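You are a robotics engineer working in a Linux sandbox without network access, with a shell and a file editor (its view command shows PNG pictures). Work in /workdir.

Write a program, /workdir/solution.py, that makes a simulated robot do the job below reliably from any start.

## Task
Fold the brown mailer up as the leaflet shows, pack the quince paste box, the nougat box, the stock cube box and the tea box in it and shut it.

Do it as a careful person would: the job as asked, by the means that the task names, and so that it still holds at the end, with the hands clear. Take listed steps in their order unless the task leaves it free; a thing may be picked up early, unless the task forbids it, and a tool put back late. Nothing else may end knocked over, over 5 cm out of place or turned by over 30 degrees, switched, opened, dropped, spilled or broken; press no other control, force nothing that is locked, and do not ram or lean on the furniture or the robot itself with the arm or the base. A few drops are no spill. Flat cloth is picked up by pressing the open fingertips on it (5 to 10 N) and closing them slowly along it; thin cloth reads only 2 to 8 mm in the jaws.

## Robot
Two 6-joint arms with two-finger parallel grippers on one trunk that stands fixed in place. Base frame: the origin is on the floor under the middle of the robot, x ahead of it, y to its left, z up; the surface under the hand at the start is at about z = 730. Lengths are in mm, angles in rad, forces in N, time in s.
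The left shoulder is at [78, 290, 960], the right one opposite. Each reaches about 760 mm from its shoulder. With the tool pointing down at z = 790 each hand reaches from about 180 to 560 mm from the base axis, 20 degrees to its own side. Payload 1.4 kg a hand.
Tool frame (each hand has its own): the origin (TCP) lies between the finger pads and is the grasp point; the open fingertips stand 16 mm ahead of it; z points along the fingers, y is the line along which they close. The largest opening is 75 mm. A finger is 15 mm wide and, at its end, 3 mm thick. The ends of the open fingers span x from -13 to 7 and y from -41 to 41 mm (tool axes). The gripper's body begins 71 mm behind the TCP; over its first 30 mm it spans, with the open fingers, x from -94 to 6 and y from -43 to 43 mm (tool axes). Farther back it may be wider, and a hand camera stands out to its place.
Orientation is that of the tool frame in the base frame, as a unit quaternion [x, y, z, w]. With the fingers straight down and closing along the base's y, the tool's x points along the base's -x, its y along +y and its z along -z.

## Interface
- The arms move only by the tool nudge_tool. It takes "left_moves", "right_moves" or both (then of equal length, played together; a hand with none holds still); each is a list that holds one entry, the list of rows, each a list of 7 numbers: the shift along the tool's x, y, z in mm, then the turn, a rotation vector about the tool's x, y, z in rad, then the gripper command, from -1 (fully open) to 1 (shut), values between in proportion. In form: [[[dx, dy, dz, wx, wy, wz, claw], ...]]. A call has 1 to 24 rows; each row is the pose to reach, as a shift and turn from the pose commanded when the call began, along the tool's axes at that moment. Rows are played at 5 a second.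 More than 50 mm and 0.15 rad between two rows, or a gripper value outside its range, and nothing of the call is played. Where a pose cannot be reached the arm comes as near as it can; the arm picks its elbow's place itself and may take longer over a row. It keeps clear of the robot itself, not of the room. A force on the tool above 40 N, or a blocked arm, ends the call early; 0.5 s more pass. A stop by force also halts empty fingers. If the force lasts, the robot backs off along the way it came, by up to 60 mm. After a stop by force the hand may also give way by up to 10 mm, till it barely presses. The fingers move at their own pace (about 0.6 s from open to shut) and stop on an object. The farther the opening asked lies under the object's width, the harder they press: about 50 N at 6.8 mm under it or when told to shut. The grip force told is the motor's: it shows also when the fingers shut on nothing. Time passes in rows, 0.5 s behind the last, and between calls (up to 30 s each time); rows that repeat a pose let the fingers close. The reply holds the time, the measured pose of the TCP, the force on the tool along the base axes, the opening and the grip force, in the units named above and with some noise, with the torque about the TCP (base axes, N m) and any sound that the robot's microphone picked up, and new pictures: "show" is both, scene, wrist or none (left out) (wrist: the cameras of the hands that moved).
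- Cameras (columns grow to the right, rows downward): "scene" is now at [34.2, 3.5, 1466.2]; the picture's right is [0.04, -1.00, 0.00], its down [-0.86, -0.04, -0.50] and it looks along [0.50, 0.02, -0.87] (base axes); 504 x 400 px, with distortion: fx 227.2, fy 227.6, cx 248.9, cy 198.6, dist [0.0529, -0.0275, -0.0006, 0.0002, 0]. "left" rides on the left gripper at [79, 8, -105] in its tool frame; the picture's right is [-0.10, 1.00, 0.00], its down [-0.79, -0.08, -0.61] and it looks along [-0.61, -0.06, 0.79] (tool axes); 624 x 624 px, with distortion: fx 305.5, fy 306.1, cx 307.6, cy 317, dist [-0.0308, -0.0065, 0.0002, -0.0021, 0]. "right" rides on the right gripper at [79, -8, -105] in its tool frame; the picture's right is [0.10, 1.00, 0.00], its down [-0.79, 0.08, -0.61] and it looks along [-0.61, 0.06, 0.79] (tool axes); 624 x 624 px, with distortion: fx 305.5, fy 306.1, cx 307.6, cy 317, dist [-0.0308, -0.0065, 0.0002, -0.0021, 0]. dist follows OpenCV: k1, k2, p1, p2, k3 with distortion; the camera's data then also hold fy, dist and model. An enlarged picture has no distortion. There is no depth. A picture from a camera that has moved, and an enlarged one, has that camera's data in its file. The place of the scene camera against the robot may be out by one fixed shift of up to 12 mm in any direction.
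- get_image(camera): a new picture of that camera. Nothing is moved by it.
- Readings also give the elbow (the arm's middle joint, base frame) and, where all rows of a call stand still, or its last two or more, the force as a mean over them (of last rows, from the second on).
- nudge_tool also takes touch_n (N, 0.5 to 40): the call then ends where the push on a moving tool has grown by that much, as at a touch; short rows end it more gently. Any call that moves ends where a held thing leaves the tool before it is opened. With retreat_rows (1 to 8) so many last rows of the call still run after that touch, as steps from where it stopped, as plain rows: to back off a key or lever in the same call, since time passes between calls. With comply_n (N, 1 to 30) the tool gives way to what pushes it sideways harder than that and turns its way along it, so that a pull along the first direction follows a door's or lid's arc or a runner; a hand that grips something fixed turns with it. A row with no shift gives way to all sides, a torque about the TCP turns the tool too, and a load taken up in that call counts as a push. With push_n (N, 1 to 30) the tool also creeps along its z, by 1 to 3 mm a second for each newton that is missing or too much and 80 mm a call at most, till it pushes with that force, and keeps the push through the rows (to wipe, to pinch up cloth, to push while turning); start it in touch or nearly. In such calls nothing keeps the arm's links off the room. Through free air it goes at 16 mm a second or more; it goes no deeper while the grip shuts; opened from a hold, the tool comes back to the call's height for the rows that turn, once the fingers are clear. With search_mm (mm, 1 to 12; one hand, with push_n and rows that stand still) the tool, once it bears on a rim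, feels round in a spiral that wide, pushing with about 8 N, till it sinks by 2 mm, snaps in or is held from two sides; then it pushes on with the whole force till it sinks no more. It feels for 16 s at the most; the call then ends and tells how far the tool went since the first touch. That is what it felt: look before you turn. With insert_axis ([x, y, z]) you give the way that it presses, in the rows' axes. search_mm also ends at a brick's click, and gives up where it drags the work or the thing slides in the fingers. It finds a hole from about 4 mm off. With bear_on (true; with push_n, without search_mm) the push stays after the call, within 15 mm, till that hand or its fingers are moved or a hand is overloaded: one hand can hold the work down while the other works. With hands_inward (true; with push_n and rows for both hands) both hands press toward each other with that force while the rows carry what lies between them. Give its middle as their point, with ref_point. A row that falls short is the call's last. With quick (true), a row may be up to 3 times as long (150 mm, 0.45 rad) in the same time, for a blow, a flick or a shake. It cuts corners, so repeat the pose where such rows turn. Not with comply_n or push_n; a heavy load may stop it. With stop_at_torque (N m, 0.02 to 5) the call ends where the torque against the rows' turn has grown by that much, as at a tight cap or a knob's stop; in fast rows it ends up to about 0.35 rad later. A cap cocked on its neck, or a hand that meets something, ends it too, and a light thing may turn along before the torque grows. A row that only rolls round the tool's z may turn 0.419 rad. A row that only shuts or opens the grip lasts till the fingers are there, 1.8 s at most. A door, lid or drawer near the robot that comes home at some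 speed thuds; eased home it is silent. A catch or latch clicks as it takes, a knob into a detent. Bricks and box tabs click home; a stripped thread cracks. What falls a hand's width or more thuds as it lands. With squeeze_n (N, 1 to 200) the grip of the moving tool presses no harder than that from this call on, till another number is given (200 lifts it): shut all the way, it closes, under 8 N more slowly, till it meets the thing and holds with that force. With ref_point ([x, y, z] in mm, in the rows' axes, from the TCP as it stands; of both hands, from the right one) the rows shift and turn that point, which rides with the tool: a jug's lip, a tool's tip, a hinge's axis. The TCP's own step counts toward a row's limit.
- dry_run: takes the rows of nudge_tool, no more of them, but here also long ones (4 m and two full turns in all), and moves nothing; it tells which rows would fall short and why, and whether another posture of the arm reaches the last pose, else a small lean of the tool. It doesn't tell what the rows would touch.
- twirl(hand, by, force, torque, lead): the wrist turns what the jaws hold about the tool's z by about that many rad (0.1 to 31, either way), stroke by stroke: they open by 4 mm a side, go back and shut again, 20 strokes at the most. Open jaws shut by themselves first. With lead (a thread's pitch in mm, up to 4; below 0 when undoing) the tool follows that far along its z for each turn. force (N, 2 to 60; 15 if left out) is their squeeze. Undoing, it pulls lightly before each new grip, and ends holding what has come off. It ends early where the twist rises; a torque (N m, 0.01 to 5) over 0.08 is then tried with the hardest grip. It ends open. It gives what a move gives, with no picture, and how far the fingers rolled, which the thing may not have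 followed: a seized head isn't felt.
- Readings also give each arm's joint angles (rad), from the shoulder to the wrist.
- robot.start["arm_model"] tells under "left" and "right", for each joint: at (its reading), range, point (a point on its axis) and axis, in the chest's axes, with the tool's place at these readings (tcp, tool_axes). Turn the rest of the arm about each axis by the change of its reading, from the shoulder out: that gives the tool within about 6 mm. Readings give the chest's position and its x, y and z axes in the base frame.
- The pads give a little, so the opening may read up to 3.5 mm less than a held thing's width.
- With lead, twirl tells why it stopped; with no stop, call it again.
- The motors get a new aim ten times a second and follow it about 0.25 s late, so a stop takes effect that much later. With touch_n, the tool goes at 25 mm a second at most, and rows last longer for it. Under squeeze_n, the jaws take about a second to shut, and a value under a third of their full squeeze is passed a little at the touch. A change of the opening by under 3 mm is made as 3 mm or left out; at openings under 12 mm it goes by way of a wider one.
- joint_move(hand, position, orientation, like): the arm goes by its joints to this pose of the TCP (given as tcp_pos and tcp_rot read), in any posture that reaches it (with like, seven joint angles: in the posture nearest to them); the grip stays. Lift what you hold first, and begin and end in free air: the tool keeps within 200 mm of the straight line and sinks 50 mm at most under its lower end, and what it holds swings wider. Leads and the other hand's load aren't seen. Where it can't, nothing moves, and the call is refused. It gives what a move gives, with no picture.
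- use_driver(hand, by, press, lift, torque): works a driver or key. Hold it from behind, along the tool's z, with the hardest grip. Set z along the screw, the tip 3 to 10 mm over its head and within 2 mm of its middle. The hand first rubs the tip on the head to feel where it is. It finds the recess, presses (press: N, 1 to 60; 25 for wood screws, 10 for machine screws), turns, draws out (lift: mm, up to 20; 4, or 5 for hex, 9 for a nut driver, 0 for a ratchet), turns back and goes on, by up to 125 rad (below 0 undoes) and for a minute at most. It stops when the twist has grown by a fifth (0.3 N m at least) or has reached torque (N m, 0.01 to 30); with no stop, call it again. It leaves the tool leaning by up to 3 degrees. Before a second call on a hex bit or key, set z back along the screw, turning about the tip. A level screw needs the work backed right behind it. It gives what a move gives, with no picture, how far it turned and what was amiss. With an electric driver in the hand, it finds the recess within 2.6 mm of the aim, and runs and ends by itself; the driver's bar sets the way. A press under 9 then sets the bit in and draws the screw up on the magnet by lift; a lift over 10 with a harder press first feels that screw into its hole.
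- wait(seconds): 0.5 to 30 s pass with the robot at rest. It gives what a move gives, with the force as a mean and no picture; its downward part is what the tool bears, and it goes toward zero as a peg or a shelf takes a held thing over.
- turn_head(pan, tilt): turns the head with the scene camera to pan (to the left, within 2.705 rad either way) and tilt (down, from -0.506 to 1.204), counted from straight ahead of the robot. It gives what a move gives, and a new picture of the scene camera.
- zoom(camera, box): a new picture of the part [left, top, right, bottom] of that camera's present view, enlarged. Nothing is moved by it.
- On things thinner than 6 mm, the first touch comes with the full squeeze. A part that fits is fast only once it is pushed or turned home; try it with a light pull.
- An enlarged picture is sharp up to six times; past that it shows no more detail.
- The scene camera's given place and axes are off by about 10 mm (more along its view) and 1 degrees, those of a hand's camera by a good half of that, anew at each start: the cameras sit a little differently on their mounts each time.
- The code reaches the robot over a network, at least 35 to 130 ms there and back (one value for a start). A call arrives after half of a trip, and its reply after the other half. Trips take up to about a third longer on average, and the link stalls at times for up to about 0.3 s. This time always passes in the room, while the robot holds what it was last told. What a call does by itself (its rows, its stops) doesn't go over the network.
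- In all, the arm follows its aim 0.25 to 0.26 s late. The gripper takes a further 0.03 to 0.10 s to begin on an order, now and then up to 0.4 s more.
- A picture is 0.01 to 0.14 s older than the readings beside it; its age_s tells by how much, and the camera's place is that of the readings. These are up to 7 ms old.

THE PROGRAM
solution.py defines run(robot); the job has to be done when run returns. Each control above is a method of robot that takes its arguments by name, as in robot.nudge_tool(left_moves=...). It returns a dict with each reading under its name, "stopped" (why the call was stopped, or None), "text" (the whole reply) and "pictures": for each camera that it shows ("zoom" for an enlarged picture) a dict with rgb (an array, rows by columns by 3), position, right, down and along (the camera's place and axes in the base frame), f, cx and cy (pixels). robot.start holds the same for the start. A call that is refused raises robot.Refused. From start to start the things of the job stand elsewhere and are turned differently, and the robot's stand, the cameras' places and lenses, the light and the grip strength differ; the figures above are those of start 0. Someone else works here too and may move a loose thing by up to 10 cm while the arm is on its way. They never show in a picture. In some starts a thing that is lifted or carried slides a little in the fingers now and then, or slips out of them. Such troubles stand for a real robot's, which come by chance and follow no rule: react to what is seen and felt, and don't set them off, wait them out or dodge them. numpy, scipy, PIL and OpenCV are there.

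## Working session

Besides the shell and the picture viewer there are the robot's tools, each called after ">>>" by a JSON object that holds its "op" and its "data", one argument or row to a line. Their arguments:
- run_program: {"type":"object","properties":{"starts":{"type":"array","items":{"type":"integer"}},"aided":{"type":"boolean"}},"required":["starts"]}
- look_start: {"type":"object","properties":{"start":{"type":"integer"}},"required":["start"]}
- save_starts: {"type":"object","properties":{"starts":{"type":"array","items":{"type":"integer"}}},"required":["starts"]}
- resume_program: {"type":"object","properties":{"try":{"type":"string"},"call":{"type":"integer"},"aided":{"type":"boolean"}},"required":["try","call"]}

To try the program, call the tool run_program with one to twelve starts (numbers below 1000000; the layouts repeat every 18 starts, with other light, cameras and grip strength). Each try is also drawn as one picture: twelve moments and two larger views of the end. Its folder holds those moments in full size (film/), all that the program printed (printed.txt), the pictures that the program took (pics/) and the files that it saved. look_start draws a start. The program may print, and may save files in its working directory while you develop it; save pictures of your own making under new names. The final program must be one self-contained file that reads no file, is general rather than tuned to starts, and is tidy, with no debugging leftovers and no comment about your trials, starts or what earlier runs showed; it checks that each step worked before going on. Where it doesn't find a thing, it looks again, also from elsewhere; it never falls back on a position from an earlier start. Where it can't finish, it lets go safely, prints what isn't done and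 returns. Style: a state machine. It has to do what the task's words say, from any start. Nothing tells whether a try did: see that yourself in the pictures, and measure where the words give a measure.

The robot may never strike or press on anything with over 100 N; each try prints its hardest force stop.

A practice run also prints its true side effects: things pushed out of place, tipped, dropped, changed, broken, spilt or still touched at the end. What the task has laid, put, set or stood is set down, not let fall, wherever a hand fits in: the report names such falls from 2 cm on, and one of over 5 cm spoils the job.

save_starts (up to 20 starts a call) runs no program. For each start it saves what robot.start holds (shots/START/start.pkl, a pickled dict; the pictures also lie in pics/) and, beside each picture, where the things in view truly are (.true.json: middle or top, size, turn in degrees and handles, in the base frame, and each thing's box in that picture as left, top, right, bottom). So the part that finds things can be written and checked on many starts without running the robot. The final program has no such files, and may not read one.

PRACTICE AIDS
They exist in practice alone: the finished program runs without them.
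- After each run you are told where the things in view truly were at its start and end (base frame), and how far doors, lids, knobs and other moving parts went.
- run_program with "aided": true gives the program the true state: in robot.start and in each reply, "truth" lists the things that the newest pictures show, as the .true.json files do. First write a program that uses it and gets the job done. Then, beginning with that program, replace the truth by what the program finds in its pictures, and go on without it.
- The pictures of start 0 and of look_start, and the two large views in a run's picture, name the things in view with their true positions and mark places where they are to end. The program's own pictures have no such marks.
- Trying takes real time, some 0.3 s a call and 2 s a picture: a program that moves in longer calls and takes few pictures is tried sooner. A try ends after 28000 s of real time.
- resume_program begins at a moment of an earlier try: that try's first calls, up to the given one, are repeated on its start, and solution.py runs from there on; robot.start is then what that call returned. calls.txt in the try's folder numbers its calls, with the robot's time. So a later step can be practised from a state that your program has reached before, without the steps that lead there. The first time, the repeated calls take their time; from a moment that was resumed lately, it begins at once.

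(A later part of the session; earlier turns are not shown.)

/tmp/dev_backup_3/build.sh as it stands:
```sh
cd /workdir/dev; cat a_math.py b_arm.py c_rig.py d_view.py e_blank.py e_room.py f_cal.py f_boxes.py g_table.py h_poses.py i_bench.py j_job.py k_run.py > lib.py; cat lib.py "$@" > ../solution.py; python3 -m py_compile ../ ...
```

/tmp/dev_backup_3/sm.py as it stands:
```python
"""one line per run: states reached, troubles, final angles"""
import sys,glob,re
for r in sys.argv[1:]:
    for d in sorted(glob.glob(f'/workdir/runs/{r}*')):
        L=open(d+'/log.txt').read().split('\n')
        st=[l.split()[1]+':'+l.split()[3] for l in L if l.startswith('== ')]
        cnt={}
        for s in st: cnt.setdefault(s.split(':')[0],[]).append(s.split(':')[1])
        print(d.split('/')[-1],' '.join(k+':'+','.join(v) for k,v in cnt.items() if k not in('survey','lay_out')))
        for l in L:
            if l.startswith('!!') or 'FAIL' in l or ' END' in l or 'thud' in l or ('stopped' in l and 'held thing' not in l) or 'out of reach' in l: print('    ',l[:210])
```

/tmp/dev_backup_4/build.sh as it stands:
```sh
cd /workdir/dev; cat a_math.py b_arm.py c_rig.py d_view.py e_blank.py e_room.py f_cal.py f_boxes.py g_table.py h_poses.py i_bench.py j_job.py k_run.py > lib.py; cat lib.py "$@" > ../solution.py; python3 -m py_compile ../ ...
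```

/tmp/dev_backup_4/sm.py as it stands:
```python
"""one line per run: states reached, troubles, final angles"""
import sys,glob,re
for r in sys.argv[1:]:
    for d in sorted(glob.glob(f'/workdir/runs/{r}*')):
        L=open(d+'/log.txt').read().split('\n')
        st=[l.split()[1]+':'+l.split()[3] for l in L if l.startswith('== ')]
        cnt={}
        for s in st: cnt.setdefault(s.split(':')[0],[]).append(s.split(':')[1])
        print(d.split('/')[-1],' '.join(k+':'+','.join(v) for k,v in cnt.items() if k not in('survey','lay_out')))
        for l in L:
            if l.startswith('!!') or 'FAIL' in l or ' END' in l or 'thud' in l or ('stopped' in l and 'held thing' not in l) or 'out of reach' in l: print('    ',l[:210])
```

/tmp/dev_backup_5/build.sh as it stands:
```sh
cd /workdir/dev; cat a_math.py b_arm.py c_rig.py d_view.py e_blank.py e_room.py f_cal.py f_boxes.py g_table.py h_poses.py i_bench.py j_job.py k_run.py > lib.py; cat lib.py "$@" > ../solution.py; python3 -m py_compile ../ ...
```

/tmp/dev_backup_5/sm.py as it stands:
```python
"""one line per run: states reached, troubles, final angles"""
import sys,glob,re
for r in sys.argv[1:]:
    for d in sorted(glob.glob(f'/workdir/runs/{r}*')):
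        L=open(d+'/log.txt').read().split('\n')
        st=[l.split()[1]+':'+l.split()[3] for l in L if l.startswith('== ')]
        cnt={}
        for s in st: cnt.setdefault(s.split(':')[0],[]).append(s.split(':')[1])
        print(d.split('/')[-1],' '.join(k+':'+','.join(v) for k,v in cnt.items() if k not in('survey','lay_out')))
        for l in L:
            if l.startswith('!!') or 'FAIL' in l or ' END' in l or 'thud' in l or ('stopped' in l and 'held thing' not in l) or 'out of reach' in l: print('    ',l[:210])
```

```bash
cd /workdir/dev; python3 sm.py 182 | grep -v " END" | cut -c1-230; sh build.sh
```

```text
182_start228 calibrate:6,17 clear:28,43,58 recover:72,79,86,93,100
     !! clear Trouble('the box has landed on something') clear:1759,put_aside:1750,lay_down:1544,set_down:1582
     [72] FAIL [520.0, 25.0, 732.0] 49.0 0 
     !! recover Trouble('the box has landed on something') recover:2361,stop_work:2350,free:1444,set_down:1582
     [79] FAIL [520.0, 25.0, 732.0] 49.0 0 
     !! recover Trouble('the box has landed on something') recover:2361,stop_work:2350,free:1444,set_down:1582
     [86] FAIL [520.0, 25.0, 732.0] 49.0 0 
     !! recover Trouble('the box has landed on something') recover:2361,stop_work:2350,free:1444,set_down:1582
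     [93] FAIL [520.0, 25.0, 732.0] 49.0 0 
     !! recover Trouble('the box has landed on something') recover:2361,stop_work:2350,free:1444,set_down:1582
     [100] FAIL [520.0, 25.0, 732.0] 49.0 0 
     !! recover Trouble('the box has landed on something') recover:2361,stop_work:2350,free:1444,set_down:1582
     [107] FAIL [520.0, 25.0, 732.0] 49.0 0 
182_start232 calibrate:6,16 clear:28,43,58,73,88 place:96,104 lift:105 walls:114 prop:123 ears:133,184 raise_side:148,198 roll_side:156,205 squeeze_side:157,206 lock_side:165,217 pack:237,252,267,282,305 wings:305,325,344 tuck:344
182_start233 calibrate:6,18 clear:30,45,60,75,90 place:98,107 lift:108 walls:117 prop:128 ears:137,188 raise_side:153,202 roll_side:163,211 squeeze_side:164,212 lock_side:172,221 pack:241,256,271,286,309 wings:309,329,348 tuck:348
182_start234 calibrate:6,17 clear:28,43,60,75,90 place:98,107 lift:108 walls:117 prop:126 ears:136,189 raise_side:153,203 roll_side:161,210 squeeze_side:162,211 lock_side:170,222 pack:242,257,272,287,310 wings:310,330,349 tuck:349
182_start235 calibrate:6,17 clear:29,44,59,74,89 place:97,107,115 lift:116 walls:125 prop:134 ears:144,196 raise_side:160,210 roll_side:168,217 squeeze_side:169,218 lock_side:177,227 pack:244,260,275,290,313 wings:313,333,352 tuck
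        <365> stopped in row 5 (right hand): the force on the tool passed its limit at 40 N (the readings are from after the stop); the commanded pose is now the measured one
     !! shut Trouble('the lid does not stay shut') shut:2320,press_down:2336
     [380] FAIL [418.0, -1.0, 731.0] -90.0 0 Lfe=90 Louter=90 Ltop=92 Lwing=90 Rfe=90 Rinner=88 Router=90 Rtop=91 Rwing=91
     !! shut Trouble('the lid does not stay shut') shut:2320,press_down:2336
     [411] FAIL [387.0, -5.0, 731.0] -86.0 0 Lfe=90 Linner=88 Louter=90 Ltop=92 Lwing=90 Rfe=90 Rinner=88 Router=90 Rtop=91 Rwing=91
     !! catch_lid Trouble('the right hand cannot reach [324. -16. 909.]') catch_lid:2302,approach:1430,reach:1385,joints_for:251
     [428] FAIL [385.0, -5.0, 731.0] -85.0 0 back=91 front=90 Lbe=90 Lfe=90 Linner=88 Louter=90 Ltop=92 Lwing=90 lid=64 Rbe=90
     !! catch_lid Trouble('the right hand cannot reach [321. -17. 909.]') catch_lid:2302,approach:1430,reach:1385,joints_for:251
     [446] FAIL [382.0, -5.0, 731.0] -84.0 0 back=91 Lbe=90 Lfe=90 Linner=88 Louter=90 Ltop=92 Lwing=90 lid=64 Rbe=90 Rinner=88
     !! catch_lid Trouble('the right hand cannot reach [321. -18. 911.]') catch_lid:2302,approach:1430,reach:1385,joints_for:251
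     [464] FAIL [381.0, -5.0, 731.0] -83.0 0 back=91 front=90 Lbe=90 Linner=88 Louter=90 Ltop=92 Lwing=90 lid=64 Rbe=90 Rinner=88
     !! shut Trouble('the lid does not stay shut') shut:2320,press_down:2336
     [496] FAIL [374.0, -4.0, 731.0] -80.0 0 Lbe=90 Lfe=90 Louter=90 Ltop=92 Lwing=90 Rfe=90 Rinner=89 Router=90 Rtop=91 Rwing=91
     !! shut Trouble('the lid does not stay shut') shut:2320,press_down:2336
     [527] FAIL [369.0, -3.0, 731.0] -77.0 0 Lbe=90 Linner=88 Louter=90 Ltop=92 Lwing=90 Rfe=90 Rinner=89 Router=90 Rtop=91 Rwing=91
     !! catch_lid Trouble('the right hand cannot reach [308. -23. 909.]') catch_lid:2302,approach:1430,reach:1385,joints_for:251
     [544] FAIL [368.0, -3.0, 731.0] -77.0 0 back=91 front=90 Lbe=90 Lfe=90 Linner=88 Louter=90 Ltop=92 Lwing=90 lid=64 Rbe=90
     !! shut Trouble('the lid does not stay shut') shut:2320,press_down:2336
     [576] FAIL [362.0, -3.0, 731.0] -74.0 0 Lbe=90 Linner=88 Louter=90 Ltop=92 Lwing=90 Rfe=90 Rinner=89 Router=90 Rtop=91 Rwing=91
182_start236 calibrate:6,16 clear:27,42,57,72,87 place:95,103 lift:104 walls:113 prop:122 ears:132,185 raise_side:149,199 roll_side:157,206 squeeze_side:158,207 lock_side:166,215 pack:235,250,265,280,303 wings:303,323,342 tuck:342
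182_start237 calibrate:6,18 clear:30,45,60 place:68,76 lift:77 walls:86 prop:97 ears:107,157 raise_side:121,171 roll_side:129,178 squeeze_side:130,179 lock_side:138,188 pack:205,220,235,251,274 wings:274,294,313 tuck:313 crease:31
182_start238 calibrate:6,17 clear:30,45,60,75,90 place:98,106 lift:107 walls:116 prop:125 ears:135,187 raise_side:150,201 roll_side:158,208 squeeze_side:159,209 lock_side:168,218 pack:238,253,268,283,307 wings:307,327,346 tuck:346
```

```bash
cd /workdir/dev; ls; wc -l *.py | tail -30; ls ../runs | tail -12
```

```text
a_math.py
b_arm.py
bd.sh
build.sh
c_rig.py
clicks.py
d_view.py
diag.py
dv.py
e_blank.py
e_room.py
ex.sh
ex2.sh
f_boxes.py
f_cal.py
fake.py
first_success.txt
g_table.py
h_poses.py
i_bench.py
j_job.py
k_run.py
lg.sh
lg2.sh
lg3.sh
lib.py
lid.sh
lidlog.sh
ls.py
mklib.sh
old
paths.py
res.sh
rq.sh
rs.sh
s.py
s2.py
s3.py
sheet.py
sm.py
sq.sh
sub.py
t.py
t2.py
v1.py
z_dev.py
   174 b_arm.py
   212 c_rig.py
    15 clicks.py
    79 d_view.py
    11 diag.py
    20 dv.py
   200 e_blank.py
    39 e_room.py
    79 f_boxes.py
    58 f_cal.py
    65 fake.py
    47 g_table.py
   224 h_poses.py
   356 i_bench.py
   854 j_job.py
    41 k_run.py
  2478 lib.py
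    20 ls.py
    29 paths.py
   330 s.py
    21 s2.py
    14 s3.py
     8 sheet.py
    11 sm.py
     2 sub.py
    21 t.py
    19 t2.py
    13 v1.py
   125 z_dev.py
  5680 total
180_start228
180_start230
180_start231
181_start226
182_start228
182_start232
182_start233
182_start234
182_start235
182_start236
182_start237
182_start238
```

```bash
cd /workdir/dev; cat i_bench.py
```

```text
# ---------------------------------------------------------------- knowing where things are, and free ways between them

TABLE_TOP = [(x, y, TABLE) for x in (150, 800) for y in (-650, 650)]
BOX_GRIP, FULL_GRIP = 28, 200                       # the boxes do not bear the gripper's full force
WAYS_OFF = ((0, 0, 0, 70), (0, 0, 90, 0), (0, 90, 40, 30), (0, 40, 170, 0), (0, 190, 60, 0), (-70, 20, 60, 0))
LOW_WAYS = (((-90, 230, 15, 0), (-70, 190, 15, 0)),         # by stages round the lid, for a hand that carries a box
            ((-95, 150, 20, 0), (-100, 90, 20, 0)), ((-75, 30, 22, 0), (-55, 10, 22, 0)))
ASIDES = ((300, 330, 930), (330, 180, 1020))
Hold = namedtuple("Hold", "hand side u r")          # a pinch on the front wall


def park_pose(hand):
    return pose(DOWN, (290, 470 * SIDE[hand], 960))


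class Bench:
    """The things on the table as last seen, and moves of the hands among them."""

    def __init__(self, robot):
        self.rig, self.table = Rig(robot), None
        self.base, self.angles = None, {}           # the mailer's pose and the angles of its panels
        self.boxes = {}                             # the poses of the boxes on the table
        self.packed = {}                            # and of those in the mailer, in its axes
        self.loose = ()                             # the panels whose angles may change by themselves
        self.hold = None                            # the pinch by which a hand holds the mailer
        self.taken_at = None                        # the pose of the tool where it last took up a box
        self.in_work = None                         # that box, till it is known to lie where it should

    def frame(self, hand, side=None):
        """The mailer's axes for a hand that works from its own side, or from this one."""
        return Frame(self.base, side or -SIDE[hand])

    def track(self, hand, side=None):
        return self.rig.track(hand, self.frame(hand, side))

    def locate(self, *loose):
        """Finds the mailer and the angles of the loose panels anew; gives how far it is from where it was thought."""
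        view, self.loose = self.rig.look(corners(self.base, self.angles), 15), loose
        self.angles.update({"lid": 0} if "lid" in loose else {})
        found = fit_mailer(view, self.base, self.angles, loose)
        for back in self.angles["back"] + np.array([-9, 9]) if "back" in loose and found[2] < 0.88 else ():
            other = fit_mailer(view, self.base, {**self.angles, "back": min(back, 89)}, loose)
            found = max(found, other, key=lambda fit: fit[2])
        if found[2] < 0.72:
            if self.angles:
                rough = spot_mailer(self.rig.look(corners(self.base, self.angles), 110), self.base, self.angles)
            else:
                rough = spot_blank(self.rig.look(TABLE_TOP))[0]
            view = self.rig.look(corners(rough, self.angles), 15)
            found = max(found, fit_mailer(view, rough, self.angles, loose), key=lambda fit: fit[2])
        if found[2] < 0.45:
            raise Trouble("the mailer is not seen as it should be")
        before = corners(self.base, self.angles)
        distance = np.linalg.norm(corners(found[0], self.angles) - before, axis=1).mean()
        self.base, self.angles = found[:2]
        if self.hold:
            frame = self.frame(self.hold.hand, self.hold.side)
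            self.hold = self.hold._replace(u=carry(inv(frame.origin) @ self.rig.where(self.hold.hand), TIP)[0])
        return distance

    def recognise(self, shapes, *loose):
        """Finds the mailer in that one of the shapes (changes to its angles) which agrees best with the picture."""
        shapes = [{**self.angles, **shape} for shape in shapes]
        view = self.rig.look(np.concatenate([corners(self.base, shape) for shape in shapes]), 100)
        starts = [(base, shape) for shape in shapes for base in (self.base, spot_mailer(view, self.base, shape))]
        self.base, self.angles, _ = best_fit(view, starts, loose)
        self.locate(*loose)

    def undisturbed(self):
        """Whether the mailer still stands where it was seen; if not, it is found anew."""
        before = self.base, self.angles, self.hold
        if self.locate(*self.loose) > 6:
            return False
        self.base, self.angles, self.hold = before
        return True

    def find_box(self, name):
        """Finds a box on the table: from the head, and failing that with the hand cameras from either side."""
        near = spot_box(self.rig.look(TABLE_TOP), name)
        box = None if near is None else fit_box(self.rig.look(near, 75), name, near)
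        for hand, y in (("left", 200), ("right", -200), ("left", 430), ("right", -430)):
            if box is None:
                view = self.look_from(hand, pose(tilted(0, 30), (330, y, 980)))
                near = spot_box(view, name)
                box = None if near is None else fit_box(view, name, near)
                self.park(hand)
        if box is None:
            raise Trouble(f"the {name} is not found")
        self.boxes[name] = box

    def pose_above(self, hand, point, aside):
        """A pose in which the hand's camera looks down on a point from a little aside, as steeply as the lid allows."""
        arm, choices = self.rig.arms[hand], ((0, 25, 50, 80), (320, 360, 280), (120, 90, 150), (20, 35, 5))
        for short, height, azimuth, tilt in itertools.product(*choices):
            way = np.array([cosd(azimuth), -SIDE[hand] * sind(azimuth), 0])
            lens = np.r_[point[:2] + self.base[:2, :2] @ (aside, -short), TABLE + height]
            goal = touching(axes(way * sind(tilt) - UP * cosd(tilt), x=way), arm.lens[:3, 3], lens)
            in_view = unit(point + UP * 40 - lens) @ (goal @ arm.lens)[:3, 2] > cosd(30)
            if in_view and self.reachable(hand, goal) and self.room(arm, arm.solve(goal)[0], 75) > 25:
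                return goal
        return None

    def look_down(self, hands, point):
        """Two pictures of a point, taken side by side above it with one of the hands' cameras."""
        for hand in hands:
            goals = [self.pose_above(hand, point, aside) for aside in (-40, 40)]
            if all(goal is not None for goal in goals):
                views = [self.look_from(hand, goal) for goal in goals]
                self.park(hand)
                return views
        raise Trouble(f"no hand can look down on {point[:2].round()}")

    def look_from(self, hand, goal, opening=75):
        """The picture that the hand's camera takes at this pose."""
        self.rig.play(self.reach(hand, goal, opening).hold(2), show="wrist")
        return self.rig.hand_view(hand)

    def other_boxes(self, but=None):
        """The balls of each box whose place is known, but for this one."""
        boxes = {**self.boxes, **{name: self.base @ box for name, box in self.packed.items()}}
        return [box_balls(name, box) for name, box in boxes.items() if name != but]

    def fits(self, hand, T, openings, name):
        """Whether the hand has room at this pose and with these openings, where it works on a box."""
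        arm, other = self.rig.arms[hand], self.rig.arms[OTHER[hand]]
        q = arm.solve(T)[0]
        balls = np.concatenate([arm.balls(q, opening) for opening in openings])
        rooms = [room_between(balls, thing) for thing in self.other_boxes(name)]
        rooms.append(room_between(balls, other.balls(other.q, other.opening)) - 18)
        return min(room_to_panels(balls, panel_poses(self.base, self.angles)), *rooms, 0) > -3

    def room(self, arm, q, opening):
        """The clearance of an arm at these joints from all that is known to stand about."""
        balls, other = arm.balls(q, opening), self.rig.arms[OTHER[arm.hand]]
        return min(arm.body_room(q, opening), (balls[:, 2] - balls[:, 3]).min() - TABLE,
                   room_between(balls, other.balls(other.q, other.opening)) - 10,
                   self.table.before_leaflet(balls, balls[:, 3]),
                   room_to_panels(balls, panel_poses(self.base, self.angles)),
                   *[room_between(balls, box) + 10 for box in self.other_boxes()])

    def reachable(self, hand, *poses, opening=0, spare=0):
        """Whether the hand reaches all these poses, clear of the robot and the leaflet."""
        arm = self.rig.arms[hand]
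        for T in poses:
            q, miss = arm.solve(T)
            if miss > 1 or q[2] < BENT or arm.body_room(q, opening) < 22 + spare:
                return False
            balls = arm.balls(q, opening)
            if self.table.before_leaflet(balls, balls[:, 3]) < 5:
                return False
        return True

    def reach(self, hand, goal, opening, frame=Frame()):
        """A track through free air to the pose."""
        arm, goal = self.rig.arms[hand], frame.pose(goal)
        end, wide = arm.joints_for(goal), max(opening, arm.opening)
        ends, known = [(q, self.room(arm, q, wide)) for q in (arm.q, end)], {}

        def wanted(q):
            """The clearance to keep; near an end of the way, no more than there is."""
            return min(25, *[room - 3 + 25 * np.abs(q - at).max() for at, room in ends])

        def lack(a, b):
            """By how much the way between two postures comes too close to something."""
            key = a.tobytes() + b.tobytes()
            if key not in known:
                postures = np.linspace(a, b, 2 + int(np.abs(b - a).max() / 0.08))[1:]
                known[key] = max(wanted(q) - self.room(arm, q, wide) for q in postures)
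            return known[key]

        def ways_off(q, ways):
            T = arm.tool(q)
            steps = [np.array([x, arm.side * y, z]) - T[:3, 2] * back for x, y, z, back in ways]
            return [[]] + [[arm.solve(shifted(T, step), q)[0]] for step in steps]

        def length(path):
            return (np.abs(np.diff(path, axis=0)) * (2, 2, 2, 1, 1, 0.5)).max(1).sum() + 0.05 * len(path)

        def paths(*stages):
            """The ways through one or none of the postures of each stage, the shortest first."""
            return sorted(([arm.q, *itertools.chain(*stops), end] for stops in itertools.product(*stages)), key=length)

        aside = [[]] + [[arm.solve(pose(tilted(0, 25), (x, arm.side * y, z)))[0]] for x, y, z in ASIDES]
        low = paths(*[ways_off(end, ways) for ways in LOW_WAYS]) if len(arm.cargo) else []
        best = (np.inf, None)
        for path in low + paths(ways_off(arm.q, WAYS_OFF), aside, ways_off(end, WAYS_OFF)):
            if all(lack(a, b) < best[0] for a, b in zip(path, path[1:])):
                best = max(lack(a, b) for a, b in zip(path, path[1:])), path
                if best[0] <= 0:
                    break
        if best[0] > 15:
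            raise Trouble(f"the {hand} hand finds no free way to {goal[:3, 3].round()}")
        track, arm.trim = self.rig.track(hand, frame), np.zeros(6)
        for q in best[1][1:]:
            track.swing(q, opening)
        return track

    def approach(self, hand, goal, opening, side=None):
        """Brings the hand to a pose in the mailer's axes, and again if the mailer was moved meanwhile."""
        for _ in range(3):
            self.rig.play(self.reach(hand, goal, opening, self.frame(hand, side)))
            if self.hold or self.undisturbed():
                return self.track(hand, side)
        raise Trouble("the mailer does not stay where it is")

    def park(self, *hands):
        for hand in hands:
            self.rig.play(self.reach(hand, park_pose(hand), 75), squeeze_n=FULL_GRIP)

    def free(self, hand):
        """Takes a hand out of whatever it was doing and parks it; a box that it holds goes back to where it lay."""
        rig, arm = self.rig, self.rig.arms[hand]
        if len(arm.cargo) and rig.squeezes(hand):
            rig.play(self.reach(hand, shifted(self.taken_at, UP * 35), arm.opening), carrying=True)
            self.set_down(hand, self.taken_at)
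        arm.cargo = np.zeros((0, 4))
        if self.hold and self.hold.hand == hand:
            self.hold = None
        if gap(arm.tool(), park_pose(hand))[0] > 40:
            wider = 75 if arm.tool()[2, 3] > TABLE + 85 else 16 if rig.width(hand) > 1 else 0
            track = rig.track(hand).hold(3, np.clip(rig.width(hand) + wider, 0, 75))
            if arm.body_room(arm.q, arm.opening) < 22:
                track.line(shifted(arm.tool(), (25, 0, 0)), step=12)
            tool = arm.tool(track.q)
            backs = [shifted(tool, UP * up - tool[:3, 2] * back) for up, back in ((15, 60), (15, 30), (40, 0))]
            for back in [back for back in backs if self.reachable(hand, back)][:1]:
                track.line(back, step=12)
            rig.play(track)
        self.park(hand)

    def pinches(self, hand):
        return 1.0 < self.rig.width(hand) < 4.5

    def check_pinch(self, hand, what):
        if not self.pinches(hand):
            raise Trouble(f"the {hand} hand has missed the {what}")

    def holding(self, angle, down=0, moment=0, lift=0):
        """A track on which the holding hand keeps the front wall at an angle and presses the base down, or lifts it."""
        hand, side, u, r = self.hold
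        track = self.rig.track(hand, Frame(shifted(self.base, UP * lift), side))
        return track.line(front_grip(angle, u, r), force=front_load(angle, -down * UP, moment, r), step=8)

    def take_hold(self, hand, place=None):
        """Pinches the front wall, above the boxes if there are any: on the hand's own side, or at a side and a u."""
        tilt, r = max(self.angles.get("base", 0), 0), 41 if self.packed else 24
        side, u = place or (-SIDE[hand], 45 if self.packed else 56)
        angle = self.angles["front"] + self.angles.get("base", 0)
        track = self.approach(hand, front_grip(angle, u, 85, tilt), 30 if self.packed else 40, side)
        self.rig.play(track.line(front_grip(angle, u, r, tilt), step=12).hold(1).hold(4, 0))
        self.check_pinch(hand, "front wall")
        self.hold = Hold(hand, side, u, r)
        self.rig.play(self.holding(89, 4, 100))
        self.angles.update(base=0, front=89)

    def let_go(self, angle):
        """Lets the front wall go at its resting angle and parks the hand."""
        hand, _, u, _ = self.hold
        self.rig.play(self.holding(angle).hold(3, 30).line(front_grip(angle, u, 90)))
        self.hold, self.angles["front"] = None, angle
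        self.park(hand)

    def slide(self, hand, goals, lift, track=None):
        """Takes the mailer by the pinched front wall through these poses; the track has lifted it by so much."""
        track = track or self.rig.track(hand)
        grip, track.frame = inv(shifted(self.base, UP * lift)) @ track.arm.tool(track.q), Frame()
        for goal in goals:
            distance, angle = gap(self.base, goal)
            for share in np.linspace(0, 1, 2 + int(max(distance / 20, angle / 0.08)))[1:]:
                track.line(shifted(blend(self.base, goal, share), UP * lift) @ grip)
            self.base = goal
        self.rig.play(track.hold(1).line(self.base @ grip, step=4).hold(1))
        self.check_pinch(hand, "front wall")

    def bring(self, *goals):
        """Takes the mailer through these poses with the holding hand."""
        lift = 3 if self.packed else 8
        self.angles["front"] = 89
        self.slide(self.hold.hand, goals, lift, self.holding(89, lift=lift))

    def pick(self, name, hand, choose_grasp):
        """Lifts a box off the table, by the grasp in its axes that choose_grasp gives for its pose."""
        for _ in range(3):
            box = self.boxes[name]
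            grasp = choose_grasp(box)
            view = self.look_from(hand, shifted(box @ grasp, UP * 45), min(75, BOXES[name][1] + 28))
            seen = fit_box(view, name, np.r_[box[:2, 3], TABLE])
            if seen is None:
                self.park(hand)
                self.find_box(name)
                continue
            self.boxes[name] = seen = like(seen, box)
            if gap(seen, box)[0] < 12 and gap(seen, box)[1] < 0.15:
                break
        else:
            raise Trouble(f"the {name} is not where it was seen")
        self.take_up(name, hand, grasp)
        return grasp

    def take_up(self, name, hand, grasp):
        """Comes down on a box from close above it, grips it and lifts it."""
        rig, tool = self.rig, self.boxes[name] @ grasp
        self.in_work, self.taken_at = name, tool
        track = rig.track(hand).line(shifted(tool, UP * 25), tool, step=12).hold(1)
        rig.play(track.hold(6, BOXES[name][1] - 7), squeeze_n=BOX_GRIP)
        self.check_grip(hand, name)
        del self.boxes[name]
        rig.arms[hand].cargo = box_balls(name, inv(grasp))
        rig.play(rig.track(hand).line(shifted(tool, UP * 35), step=15), carrying=True)

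    def lay_down(self, name, hand, grasp, place):
        """Lays the carried box on the table and parks the hand."""
        rig, tool = self.rig, place @ grasp
        rig.play(self.reach(hand, shifted(tool, UP * 35), rig.arms[hand].opening), carrying=True)
        self.set_down(hand, tool)
        rig.play(rig.track(hand).hold(3, min(75, BOXES[name][1] + 24)).line(shifted(tool, UP * 45)))
        self.boxes[name], self.in_work = place, None
        self.park(hand)

    def plan_drag(self, name, hands, goal, above):
        """One of the hands, its pose with the fingertips on the box, and its way from there toward a point."""
        top = carry(self.boxes[name], (0, 0, BOXES[name][2] / 2))
        whole = np.r_[goal[:2] - top[:2], 0]
        for length, swing, hand in itertools.product((80, 40), (0, 35, -35, 70, -70), hands):
            (x, y, _), way = top - self.rig.arms[hand].points[0], whole * min(1, length / np.linalg.norm(whole))
            for roll, tilt in itertools.product((0, 45, -45, 90, -90), (0, 25, -25, 45, -45, 58)):
                R = tilted(math.degrees(math.atan2(y, x)) + swing, tilt, roll)
                T = touching(R, TIP, top + UP * 5 * abs(sind(tilt)))
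                if all(self.reachable(hand, end, shifted(end, UP * above)) and self.fits(hand, end, [0], name)
                       for end in (T, shifted(T, way))):
                    return hand, T, way
        raise Trouble(f"the {name} is out of reach")

    def drag(self, name, hands, goal, above=35):
        """Draws a box some way toward a point, with the shut fingertips on its top."""
        hand, start, way = self.plan_drag(name, hands, goal, above)
        track = self.reach(hand, shifted(start, UP * above), 0).line(shifted(start, UP * 8), step=8).line(start, step=3)
        track.press(-5 * UP).line(shifted(start, way), step=6).hold(2).press(SLACK)
        self.rig.play(track.line(shifted(start, way + UP * above)))
        self.boxes[name] = shifted(self.boxes[name], way)
        self.park(hand)

    def check_grip(self, hand, name):
        if not self.rig.squeezes(hand) or abs(self.rig.width(hand) - BOXES[name][1]) > 6.5:
            raise Trouble(f"the {name} is not between the fingers")

    def set_down(self, hand, tool, way=(12 * UP,)):
        """Lowers the carried box, by way of these shifts from it, till the tool has this pose."""
        first, *others = [shifted(tool, d) for d in way]
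        track = self.rig.track(hand).line(first, step=12).hold(1).line(*others, tool, step=4).hold(2)
        self.rig.play(track, carrying=True)
        if self.rig.lag(hand)[2] > 10:
            raise Trouble("the box has landed on something")
        self.rig.arms[hand].cargo = np.zeros((0, 4))
```

```bash
cd /workdir/dev; cat c_rig.py; cat k_run.py
```

```text
# ---------------------------------------------------------------- both arms

def room_between(a, b):
    return (np.linalg.norm(a[:, None, :3] - b[None, :, :3], axis=2) - a[:, None, 3] - b[None, :, 3]).min()


def wrench(force):
    """A force, with or without a moment, as six numbers."""
    return np.r_[force, np.zeros(6 - len(force))]


def row_of(start, aim, opening):
    step = inv(start) @ aim
    return [*step[:3, 3].tolist(), *log(step[:3, :3]).tolist(), 1 - opening / 37.5]


class Frame:
    """Axes in which tool poses and forces are given; with side -1 they are mirrored from right to left."""

    def __init__(self, origin=np.eye(4), side=1):
        self.origin, self.side = origin @ np.diag([side, 1, 1, 1.0]), side

    def pose(self, T):
        return self.origin @ T @ np.diag([1, self.side, 1, 1.0])

    def load(self, force):
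        R, force = self.origin[:3, :3], wrench(force)
        return np.r_[R @ force[:3], self.side * R @ force[3:]]


class Track:
    """A motion of one hand under construction: rows of joint readings, finger opening and fingertip force."""

    def __init__(self, arm, frame=Frame()):
        self.arm, self.frame, self.rows = arm, frame, []
        self.q, self.opening, self.force = arm.q, arm.opening, arm.force

    def add(self, q, opening=None, force=None):
        self.q = q
        self.opening = self.opening if opening is None else opening
        self.force = self.force if force is None else force
        self.rows.append((self.q, self.opening, self.force))
        return self

    def hold(self, rows=1, opening=None):
        for _ in range(rows):
            self.add(self.q, opening)
        return self

    def press(self, force, rows=3):
        """Changes the force evenly, staying in place."""
        for f in np.linspace(self.force, self.frame.load(force), rows + 1)[1:]:
            self.add(self.q, force=f)
        return self

    def line(self, *poses, step=30.0, turn=0.11, opening=None, force=None):
        """Straight lines through the poses; the opening and the force change evenly along the first one."""
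        for B in map(self.frame.pose, poses):
            A, first = self.arm.tool(self.q), np.r_[self.opening, self.force]
            last = np.r_[self.opening if opening is None else opening,
                         self.force if force is None else self.frame.load(force)]
            distance, angle = gap(A, B)
            n = max(1, math.ceil(max(distance / step, angle / turn) - 1e-3))
            for i in range(1, n + 1):
                now = first + (last - first) * i / n
                self.add(self.arm.joints_for(blend(A, B, i / n), self.q), now[0], now[1:])
        return self

    def swing(self, goal, opening=None):
        """A move joint by joint to these joint readings."""
        first = self.q
        tools = [self.arm.nominal(first + (goal - first) * t) for t in np.linspace(0, 1, 9)]
        pace = max(max(d / 38, a / 0.115) for d, a in (gap(A, B) for A, B in zip(tools, tools[1:])))
        n = max(1, math.ceil(8 * max(pace, np.abs(goal - first).max() / 8 / 0.2)))
        for i in range(1, n + 1):
            self.add(first + (goal - first) * i / n, opening)
        return self


class Rig:
    """Sends tracks to the robot, making up for joint friction, and takes pictures."""

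    def __init__(self, robot):
        self.robot, self.reply, self.clicks = robot, robot.start, 0
        self.arms = {hand: Arm(hand, robot.start) for hand in SIDE}
        self.scene = {k: v for k, v in robot.start["pictures"]["scene"].items() if k != "rgb"}
        self.size = robot.start["pictures"]["scene"]["rgb"].shape[1::-1]
        self.eye, self.white = camera_pose(self.scene), {}      # the table's tint in each hand's camera

    def track(self, hand, frame=Frame()):
        return Track(self.arms[hand], frame)

    def play(self, *tracks, show=None, carrying=False, **options):
        """Plays the tracks together; raises Trouble where a call is stopped or falls short.

        Card that gives way between the fingers stops a call like a dropped thing, a crease that snaps stops it like a
        blow, and a single row may be out of reach; a few times over, the rows then go on."""
        tracks = [t for t in tracks if t.rows]
        sent = {hand: arm.aim for hand, arm in self.arms.items()}
        rows, patience = self.aims(tracks), 8
        while rows:
            part = self.in_steps(sent, rows)
            moves = {hand + "_moves": [[row_of(sent[hand], *row[hand]) for row, _ in part]] for hand in rows[0]}
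            rows = rows[part[-1][1]:]
            pictures = show if show and not rows else "none"
            self.reply = self.listen(self.robot.nudge_tool(**moves, **options, show=pictures))
            options = {}
            sent.update({hand: aim for hand, (aim, _) in part[-1][0].items()})
            why = self.reply["stopped"] or "".join(re.findall("out of reach.*", self.reply["text"]))
            if not why:
                continue
            self.anchor(*SIDE)
            at_row = re.search(r"row (\d+)", why)
            costs = {"out of reach": 3} if carrying else {"out of reach": 2, "held thing": 1, "force": 4}
            patience -= next((cost for word, cost in costs.items() if word in why and at_row), 9)
            if patience < 0:
                self.take_over()
                raise Trouble("a move was cut short: " + why)
            sent = {hand: read_pose(self.reply, hand) for hand in SIDE}
            played, count = [row for row, _ in part], int(at_row.group(1))
            distances = [max(gap(sent[hand], aim)[0] for hand, (aim, _) in row.items()) for row in played[:count]]
            first = np.argmin(distances) if "force" in why else min(count, len(played) - 1)
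            still = {hand: (arm.aim, arm.opening) for hand, arm in self.arms.items()}
            rows = [{**still, **row} for row in played[first:] + rows]
        return self.reply

    @staticmethod
    def in_steps(sent, rows):
        """The first rows cut into steps that a row may take, each with the number of rows done by it."""
        part, before = [], sent
        for done, row in enumerate(rows):
            n = math.ceil(max(max(d / 48, a / 0.143, 1) for d, a in (gap(before[hand], row[hand][0]) for hand in row)))
            part += [({hand: (blend(before[hand], aim, j / n), w) for hand, (aim, w) in row.items()}, done + (j == n))
                     for j in range(1, n + 1)]
            before = {hand: aim for hand, (aim, _) in row.items()}
        return part[:24]

    @staticmethod
    def aims(tracks):
        """Row by row, the pose and opening to command for each hand."""
        rows = []
        for i in range(max((len(t.rows) for t in tracks), default=0)):
            for track in tracks:
                arm = track.arm
                arm.q, arm.opening, arm.force = track.rows[min(i, len(track.rows) - 1)]
                q = arm.q + arm.strain(arm.q, arm.force) + arm.trim
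                arm.lead = np.clip(arm.lead + (q - arm.sent) / (0.5 * FRICTION), -1, 1)
                arm.sent, arm.aim = q, arm.nominal(q + FRICTION * arm.lead)
            rows.append({t.arm.hand: (t.arm.aim, t.arm.opening) for t in tracks})
        return rows

    def listen(self, reply):
        self.clicks += sum(line.count("click") for line in reply["text"].split("\n") if line.startswith("heard"))
        return reply

    def rest(self, seconds):
        self.reply = self.listen(self.robot.wait(seconds=seconds))

    def anchor(self, *hands):
        """Commands the poses last read: rows count from the pose commanded, unknown at the start and after a stop."""
        for hand in hands:
            place, turn, joints = (self.reply[hand + key] for key in ("_tcp_pos", "_tcp_rot", "_joint angles"))
            try:
                self.listen(self.robot.joint_move(hand=hand, position=place, orientation=turn, like=joints))
            except self.robot.Refused:
                pass

    def take_over(self):
        """Goes on from where the arms read to be."""
        for arm in self.arms.values():
            arm.q, arm.aim = arm.read_joints(self.reply), read_pose(self.reply, arm.hand)
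            arm.sent, arm.lead, arm.force, arm.trim = arm.q, np.zeros(6), np.zeros(6), np.zeros(6)

    def correct(self, hand, gain=0.7):
        """From the next row on, aims the joints past their goals by a share of what they last fell short."""
        arm = self.arms[hand]
        arm.trim = np.clip(arm.trim + gain * (arm.q - arm.read_joints(self.reply)), -TRIM, TRIM)

    def where(self, hand):
        """The true pose of the tool by the last readings."""
        arm = self.arms[hand]
        return arm.tool(arm.read_joints(self.reply))

    def width(self, hand):
        return self.reply[hand + "_gripper_width"]

    def squeezes(self, hand):
        return self.reply[hand + "_finger_force"] > 10

    def lag(self, hand):
        """How far the tool is from where it is wanted."""
        return self.where(hand)[:3, 3] - self.arms[hand].tool()[:3, 3]

    def look(self, points, margin=20.0):
        """An enlarged scene picture that holds these points."""
        corners = np.concatenate([np.reshape(points, (-1, 3)) + d for d in np.r_[np.eye(3), -np.eye(3)] * margin])
        xy = project(self.scene, self.eye, corners)
        size = np.array(self.size, float)
        half = size / 2 * np.clip((np.ptp(xy, axis=0) / size).max(), 1 / 6, 1)
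        middle = np.clip((xy.min(0) + xy.max(0)) / 2, half, size - half)
        box = np.r_[middle - half, middle + half].round().astype(int).tolist()
        balls = np.concatenate([arm.balls(arm.q, arm.opening) for arm in self.arms.values()])
        return View(self.robot.zoom(camera="scene", box=box)["pictures"]["zoom"], self.eye, balls)

    def hand_view(self, hand):
        """The picture of that hand's camera in the last reply."""
        arm = self.arms[hand]
        view = View(self.reply["pictures"][hand], self.where(hand) @ arm.lens, white=self.white.get(hand))
        view.joints = arm.read_joints(self.reply)
        return view



# ---------------------------------------------------------------- the state machine

PATIENCE = 4                                        # how often a state may fail
MOST_VISITS = 20                                    # and how often it may be entered
SETBACKS = (Trouble, ValueError, LookupError, cv2.error)        # the last three come of pictures that make no sense


def work(job, state):
    visits = Counter()
    while state != "done":
        visits[state] += 1
        try:
            if visits[state] > MOST_VISITS:
                raise Trouble("the step does not come to an end")
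            state = getattr(job, state)()
        except (*SETBACKS, job.rig.robot.Refused) as trouble:
            print(f"{state}: {trouble}")
            job.failures[state] += 1
            job.failed = job.failed if state == "recover" else state
            if job.failures[state] > PATIENCE:
                give_up(job)
                return
            state = "recover"
    print("The mailer is folded, packed and shut.")


def give_up(job):
    """Lets go, takes the hands clear and says what is not done."""
    for _ in range(2):
        try:
            job.stop_work()
            break
        except (*SETBACKS, job.rig.robot.Refused) as trouble:
            print(f"letting go: {trouble}")
    print(f"Stopped at the step '{job.failed}'. Not done: {', '.join(job.undone())}.")


def run(robot):
    work(Job(robot), "survey")
```

```bash
cd /workdir/dev; ls ../runs/182_start228 | head -50; sed -n 1,200p ../runs/182_start228/log.txt | cut -c1-220 | tail -60
```

```text
calls.txt
ck0000_survey.pkl
ck0006_calibrate.pkl
ck0017_calibrate.pkl
ck0027_lay_out.pkl
ck0028_clear.pkl
ck0043_clear.pkl
ck0058_clear.pkl
ck0072_recover.pkl
ck0079_recover.pkl
ck0086_recover.pkl
ck0093_recover.pkl
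ck0100_recover.pkl
film
film.png
k0017_calibrate.jpg
k0027_calibrate.jpg
k0037_clear.jpg
k0052_clear.jpg
k0067_clear.jpg
k0072_clear.jpg
k0079_recover.jpg
k0086_recover.jpg
k0093_recover.jpg
k0100_recover.jpg
k0107_recover.jpg
k0120_end.jpg
log.txt
pics
printed.txt
solution.py
v0004.pkl
v0005.pkl
v0006.pkl
v0007.pkl
v0008.pkl
v0009.pkl
v0010.pkl
v0012.pkl
v0013.pkl
v0014.pkl
v0015.pkl
v0017.pkl
v0018.pkl
v0019.pkl
v0020.pkl
v0021.pkl
v0023.pkl
v0024.pkl
v0025.pkl
[51]   fit_box stock cube box (array([476.7, 484.7, 739. ]), 31.7) | true [472.0, 487.0, 739.0] 33.0 0
[52]   look_from r:17 w=75.0/0 lag=[1 2 2] F=[0 0 1]
[52]   fit_box tea box (array([ 620.4, -184.8,  739.5]), 12.6) | true [624.0, -183.0, 739.0] -166.0 0
[53]   take_up r:12 w=52.4/26 lag=[-1  1 -3] F=[-1  1  2]
[54]   take_up r:3 w=52.4/26 lag=[-1  1 -4] F=[ 0  0 -1]
[55]   lay_down r:12 w=52.4/26 lag=[-1  1 -1] F=[ 1 -3 -2]
[56]   set_down r:8 w=52.4/26 lag=[-1  2 -1] F=[0 0 0]
[57]   lay_down r:5 w=75.0/0 lag=[0 0 0] F=[-1  0 -1]
[58]   park r:7 w=75.0/0 lag=[0 0 0] F=[ 0  2 -2]
== clear call 58 t=119 cpu=7
[60]   fit_box quince paste box (array([350.4, 435.6, 739.5]), 179.6) | true [346.0, 437.0, 739.0] -180.0 0
[62]   fit_box tea box (array([ 351.9, -436.6,  739.5]), 0.7) | true [355.0, -435.0, 739.0] -179.0 0
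[64]   fit_box nougat box (array([ 419.7, -193.5,  739. ]), 1.3) | true [420.0, -191.0, 739.0] -179.0 0
[66]   fit_box stock cube box (array([476.5, 484.7, 739. ]), 31.8) | true [472.0, 487.0, 739.0] 33.0 0
[67]   look_from r:13 w=64.1/0 lag=[1 2 0] F=[-2  1  0]
[67]   fit_box nougat box (array([ 418. , -191.9,  739. ]), 0.9) | true [420.0, -191.0, 739.0] -179.0 0
[68]   take_up r:12 w=35.6/28 lag=[0 2 0] F=[0 0 2]
[69]   take_up r:3 w=35.6/28 lag=[ 0  2 -2] F=[-1  0 -3]
[70]   lay_down r:8 w=35.6/28 lag=[-4  0 -1] F=[-3  6 -1]
[71]   set_down r:9 w=35.3/26 lag=[-3 -2 11] F=[0 1 6]
!! clear Trouble('the box has landed on something') clear:1759,put_aside:1750,lay_down:1544,set_down:1582
[72] FAIL [520.0, 25.0, 732.0] 49.0 0 
== recover call 72 t=135 cpu=8
[76]   park l:1 w=74.5/0 lag=[ 0 -1  0] F=[-1  0  0]
[77]   free r:8 w=35.3/26 lag=[ 0  2 -4] F=[ 3 -3 -3]
[78]   set_down r:9 w=35.0/26 lag=[ 2  1 14] F=[-1  0  8]
!! recover Trouble('the box has landed on something') recover:2361,stop_work:2350,free:1444,set_down:1582
[79] FAIL [520.0, 25.0, 732.0] 49.0 0 
== recover call 79 t=143 cpu=8
[83]   park l:1 w=74.5/0 lag=[ 0  1 -1] F=[ 3 -2  0]
[84]   free r:1 w=35.3/26 lag=[-3  1 -4] F=[ 0  0 -1]
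[85]   set_down r:9 w=35.3/26 lag=[ 0 -2 12] F=[-2  1  7]
!! recover Trouble('the box has landed on something') recover:2361,stop_work:2350,free:1444,set_down:1582
[86] FAIL [520.0, 25.0, 732.0] 49.0 0 
== recover call 86 t=150 cpu=8
[90]   park l:1 w=74.5/0 lag=[-1  0  0] F=[-2  1  0]
[91]   free r:1 w=35.3/26 lag=[-2  2 -3] F=[ 0 -1 -2]
[92]   set_down r:9 w=35.3/26 lag=[ 1  0 12] F=[-2  2  8]
!! recover Trouble('the box has landed on something') recover:2361,stop_work:2350,free:1444,set_down:1582
[93] FAIL [520.0, 25.0, 732.0] 49.0 0 
== recover call 93 t=158 cpu=9
[97]   park l:1 w=74.5/0 lag=[0 1 0] F=[3 0 1]
[98]   free r:1 w=35.3/26 lag=[-3  1 -4] F=[ 0  1 -4]
[99]   set_down r:9 w=35.3/26 lag=[ 1 -2 12] F=[0 0 8]
!! recover Trouble('the box has landed on something') recover:2361,stop_work:2350,free:1444,set_down:1582
[100] FAIL [520.0, 25.0, 732.0] 49.0 0 
== recover call 100 t=165 cpu=9
[104]   park l:1 w=74.5/0 lag=[1 0 0] F=[ 1 -1  0]
[105]   free r:1 w=35.3/26 lag=[-3  2 -4] F=[ 0  0 -2]
[106]   set_down r:9 w=35.3/26 lag=[ 1  0 12] F=[-2  2  7]
!! recover Trouble('the box has landed on something') recover:2361,stop_work:2350,free:1444,set_down:1582
[107] FAIL [520.0, 25.0, 732.0] 49.0 0 
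[111]   park l:1 w=74.5/0 lag=[-1  0  1] F=[-2  1 -2]
[112]   free r:1 w=35.0/26 lag=[-3  1 -4] F=[ 0 -1 -3]
[113]   set_down r:9 w=35.3/26 lag=[ 1 -2 11] F=[0 1 8]
[117]   park l:1 w=74.5/0 lag=[ 1  0 -1] F=[0 0 0]
[118]   free r:1 w=35.3/26 lag=[-3  2 -4] F=[-1  0 -2]
[119]   set_down r:9 w=35.0/26 lag=[ 1  0 11] F=[-2  1  8]
[120] END [520.0, 25.0, 732.0] 49.0 0 
time 185.8
```

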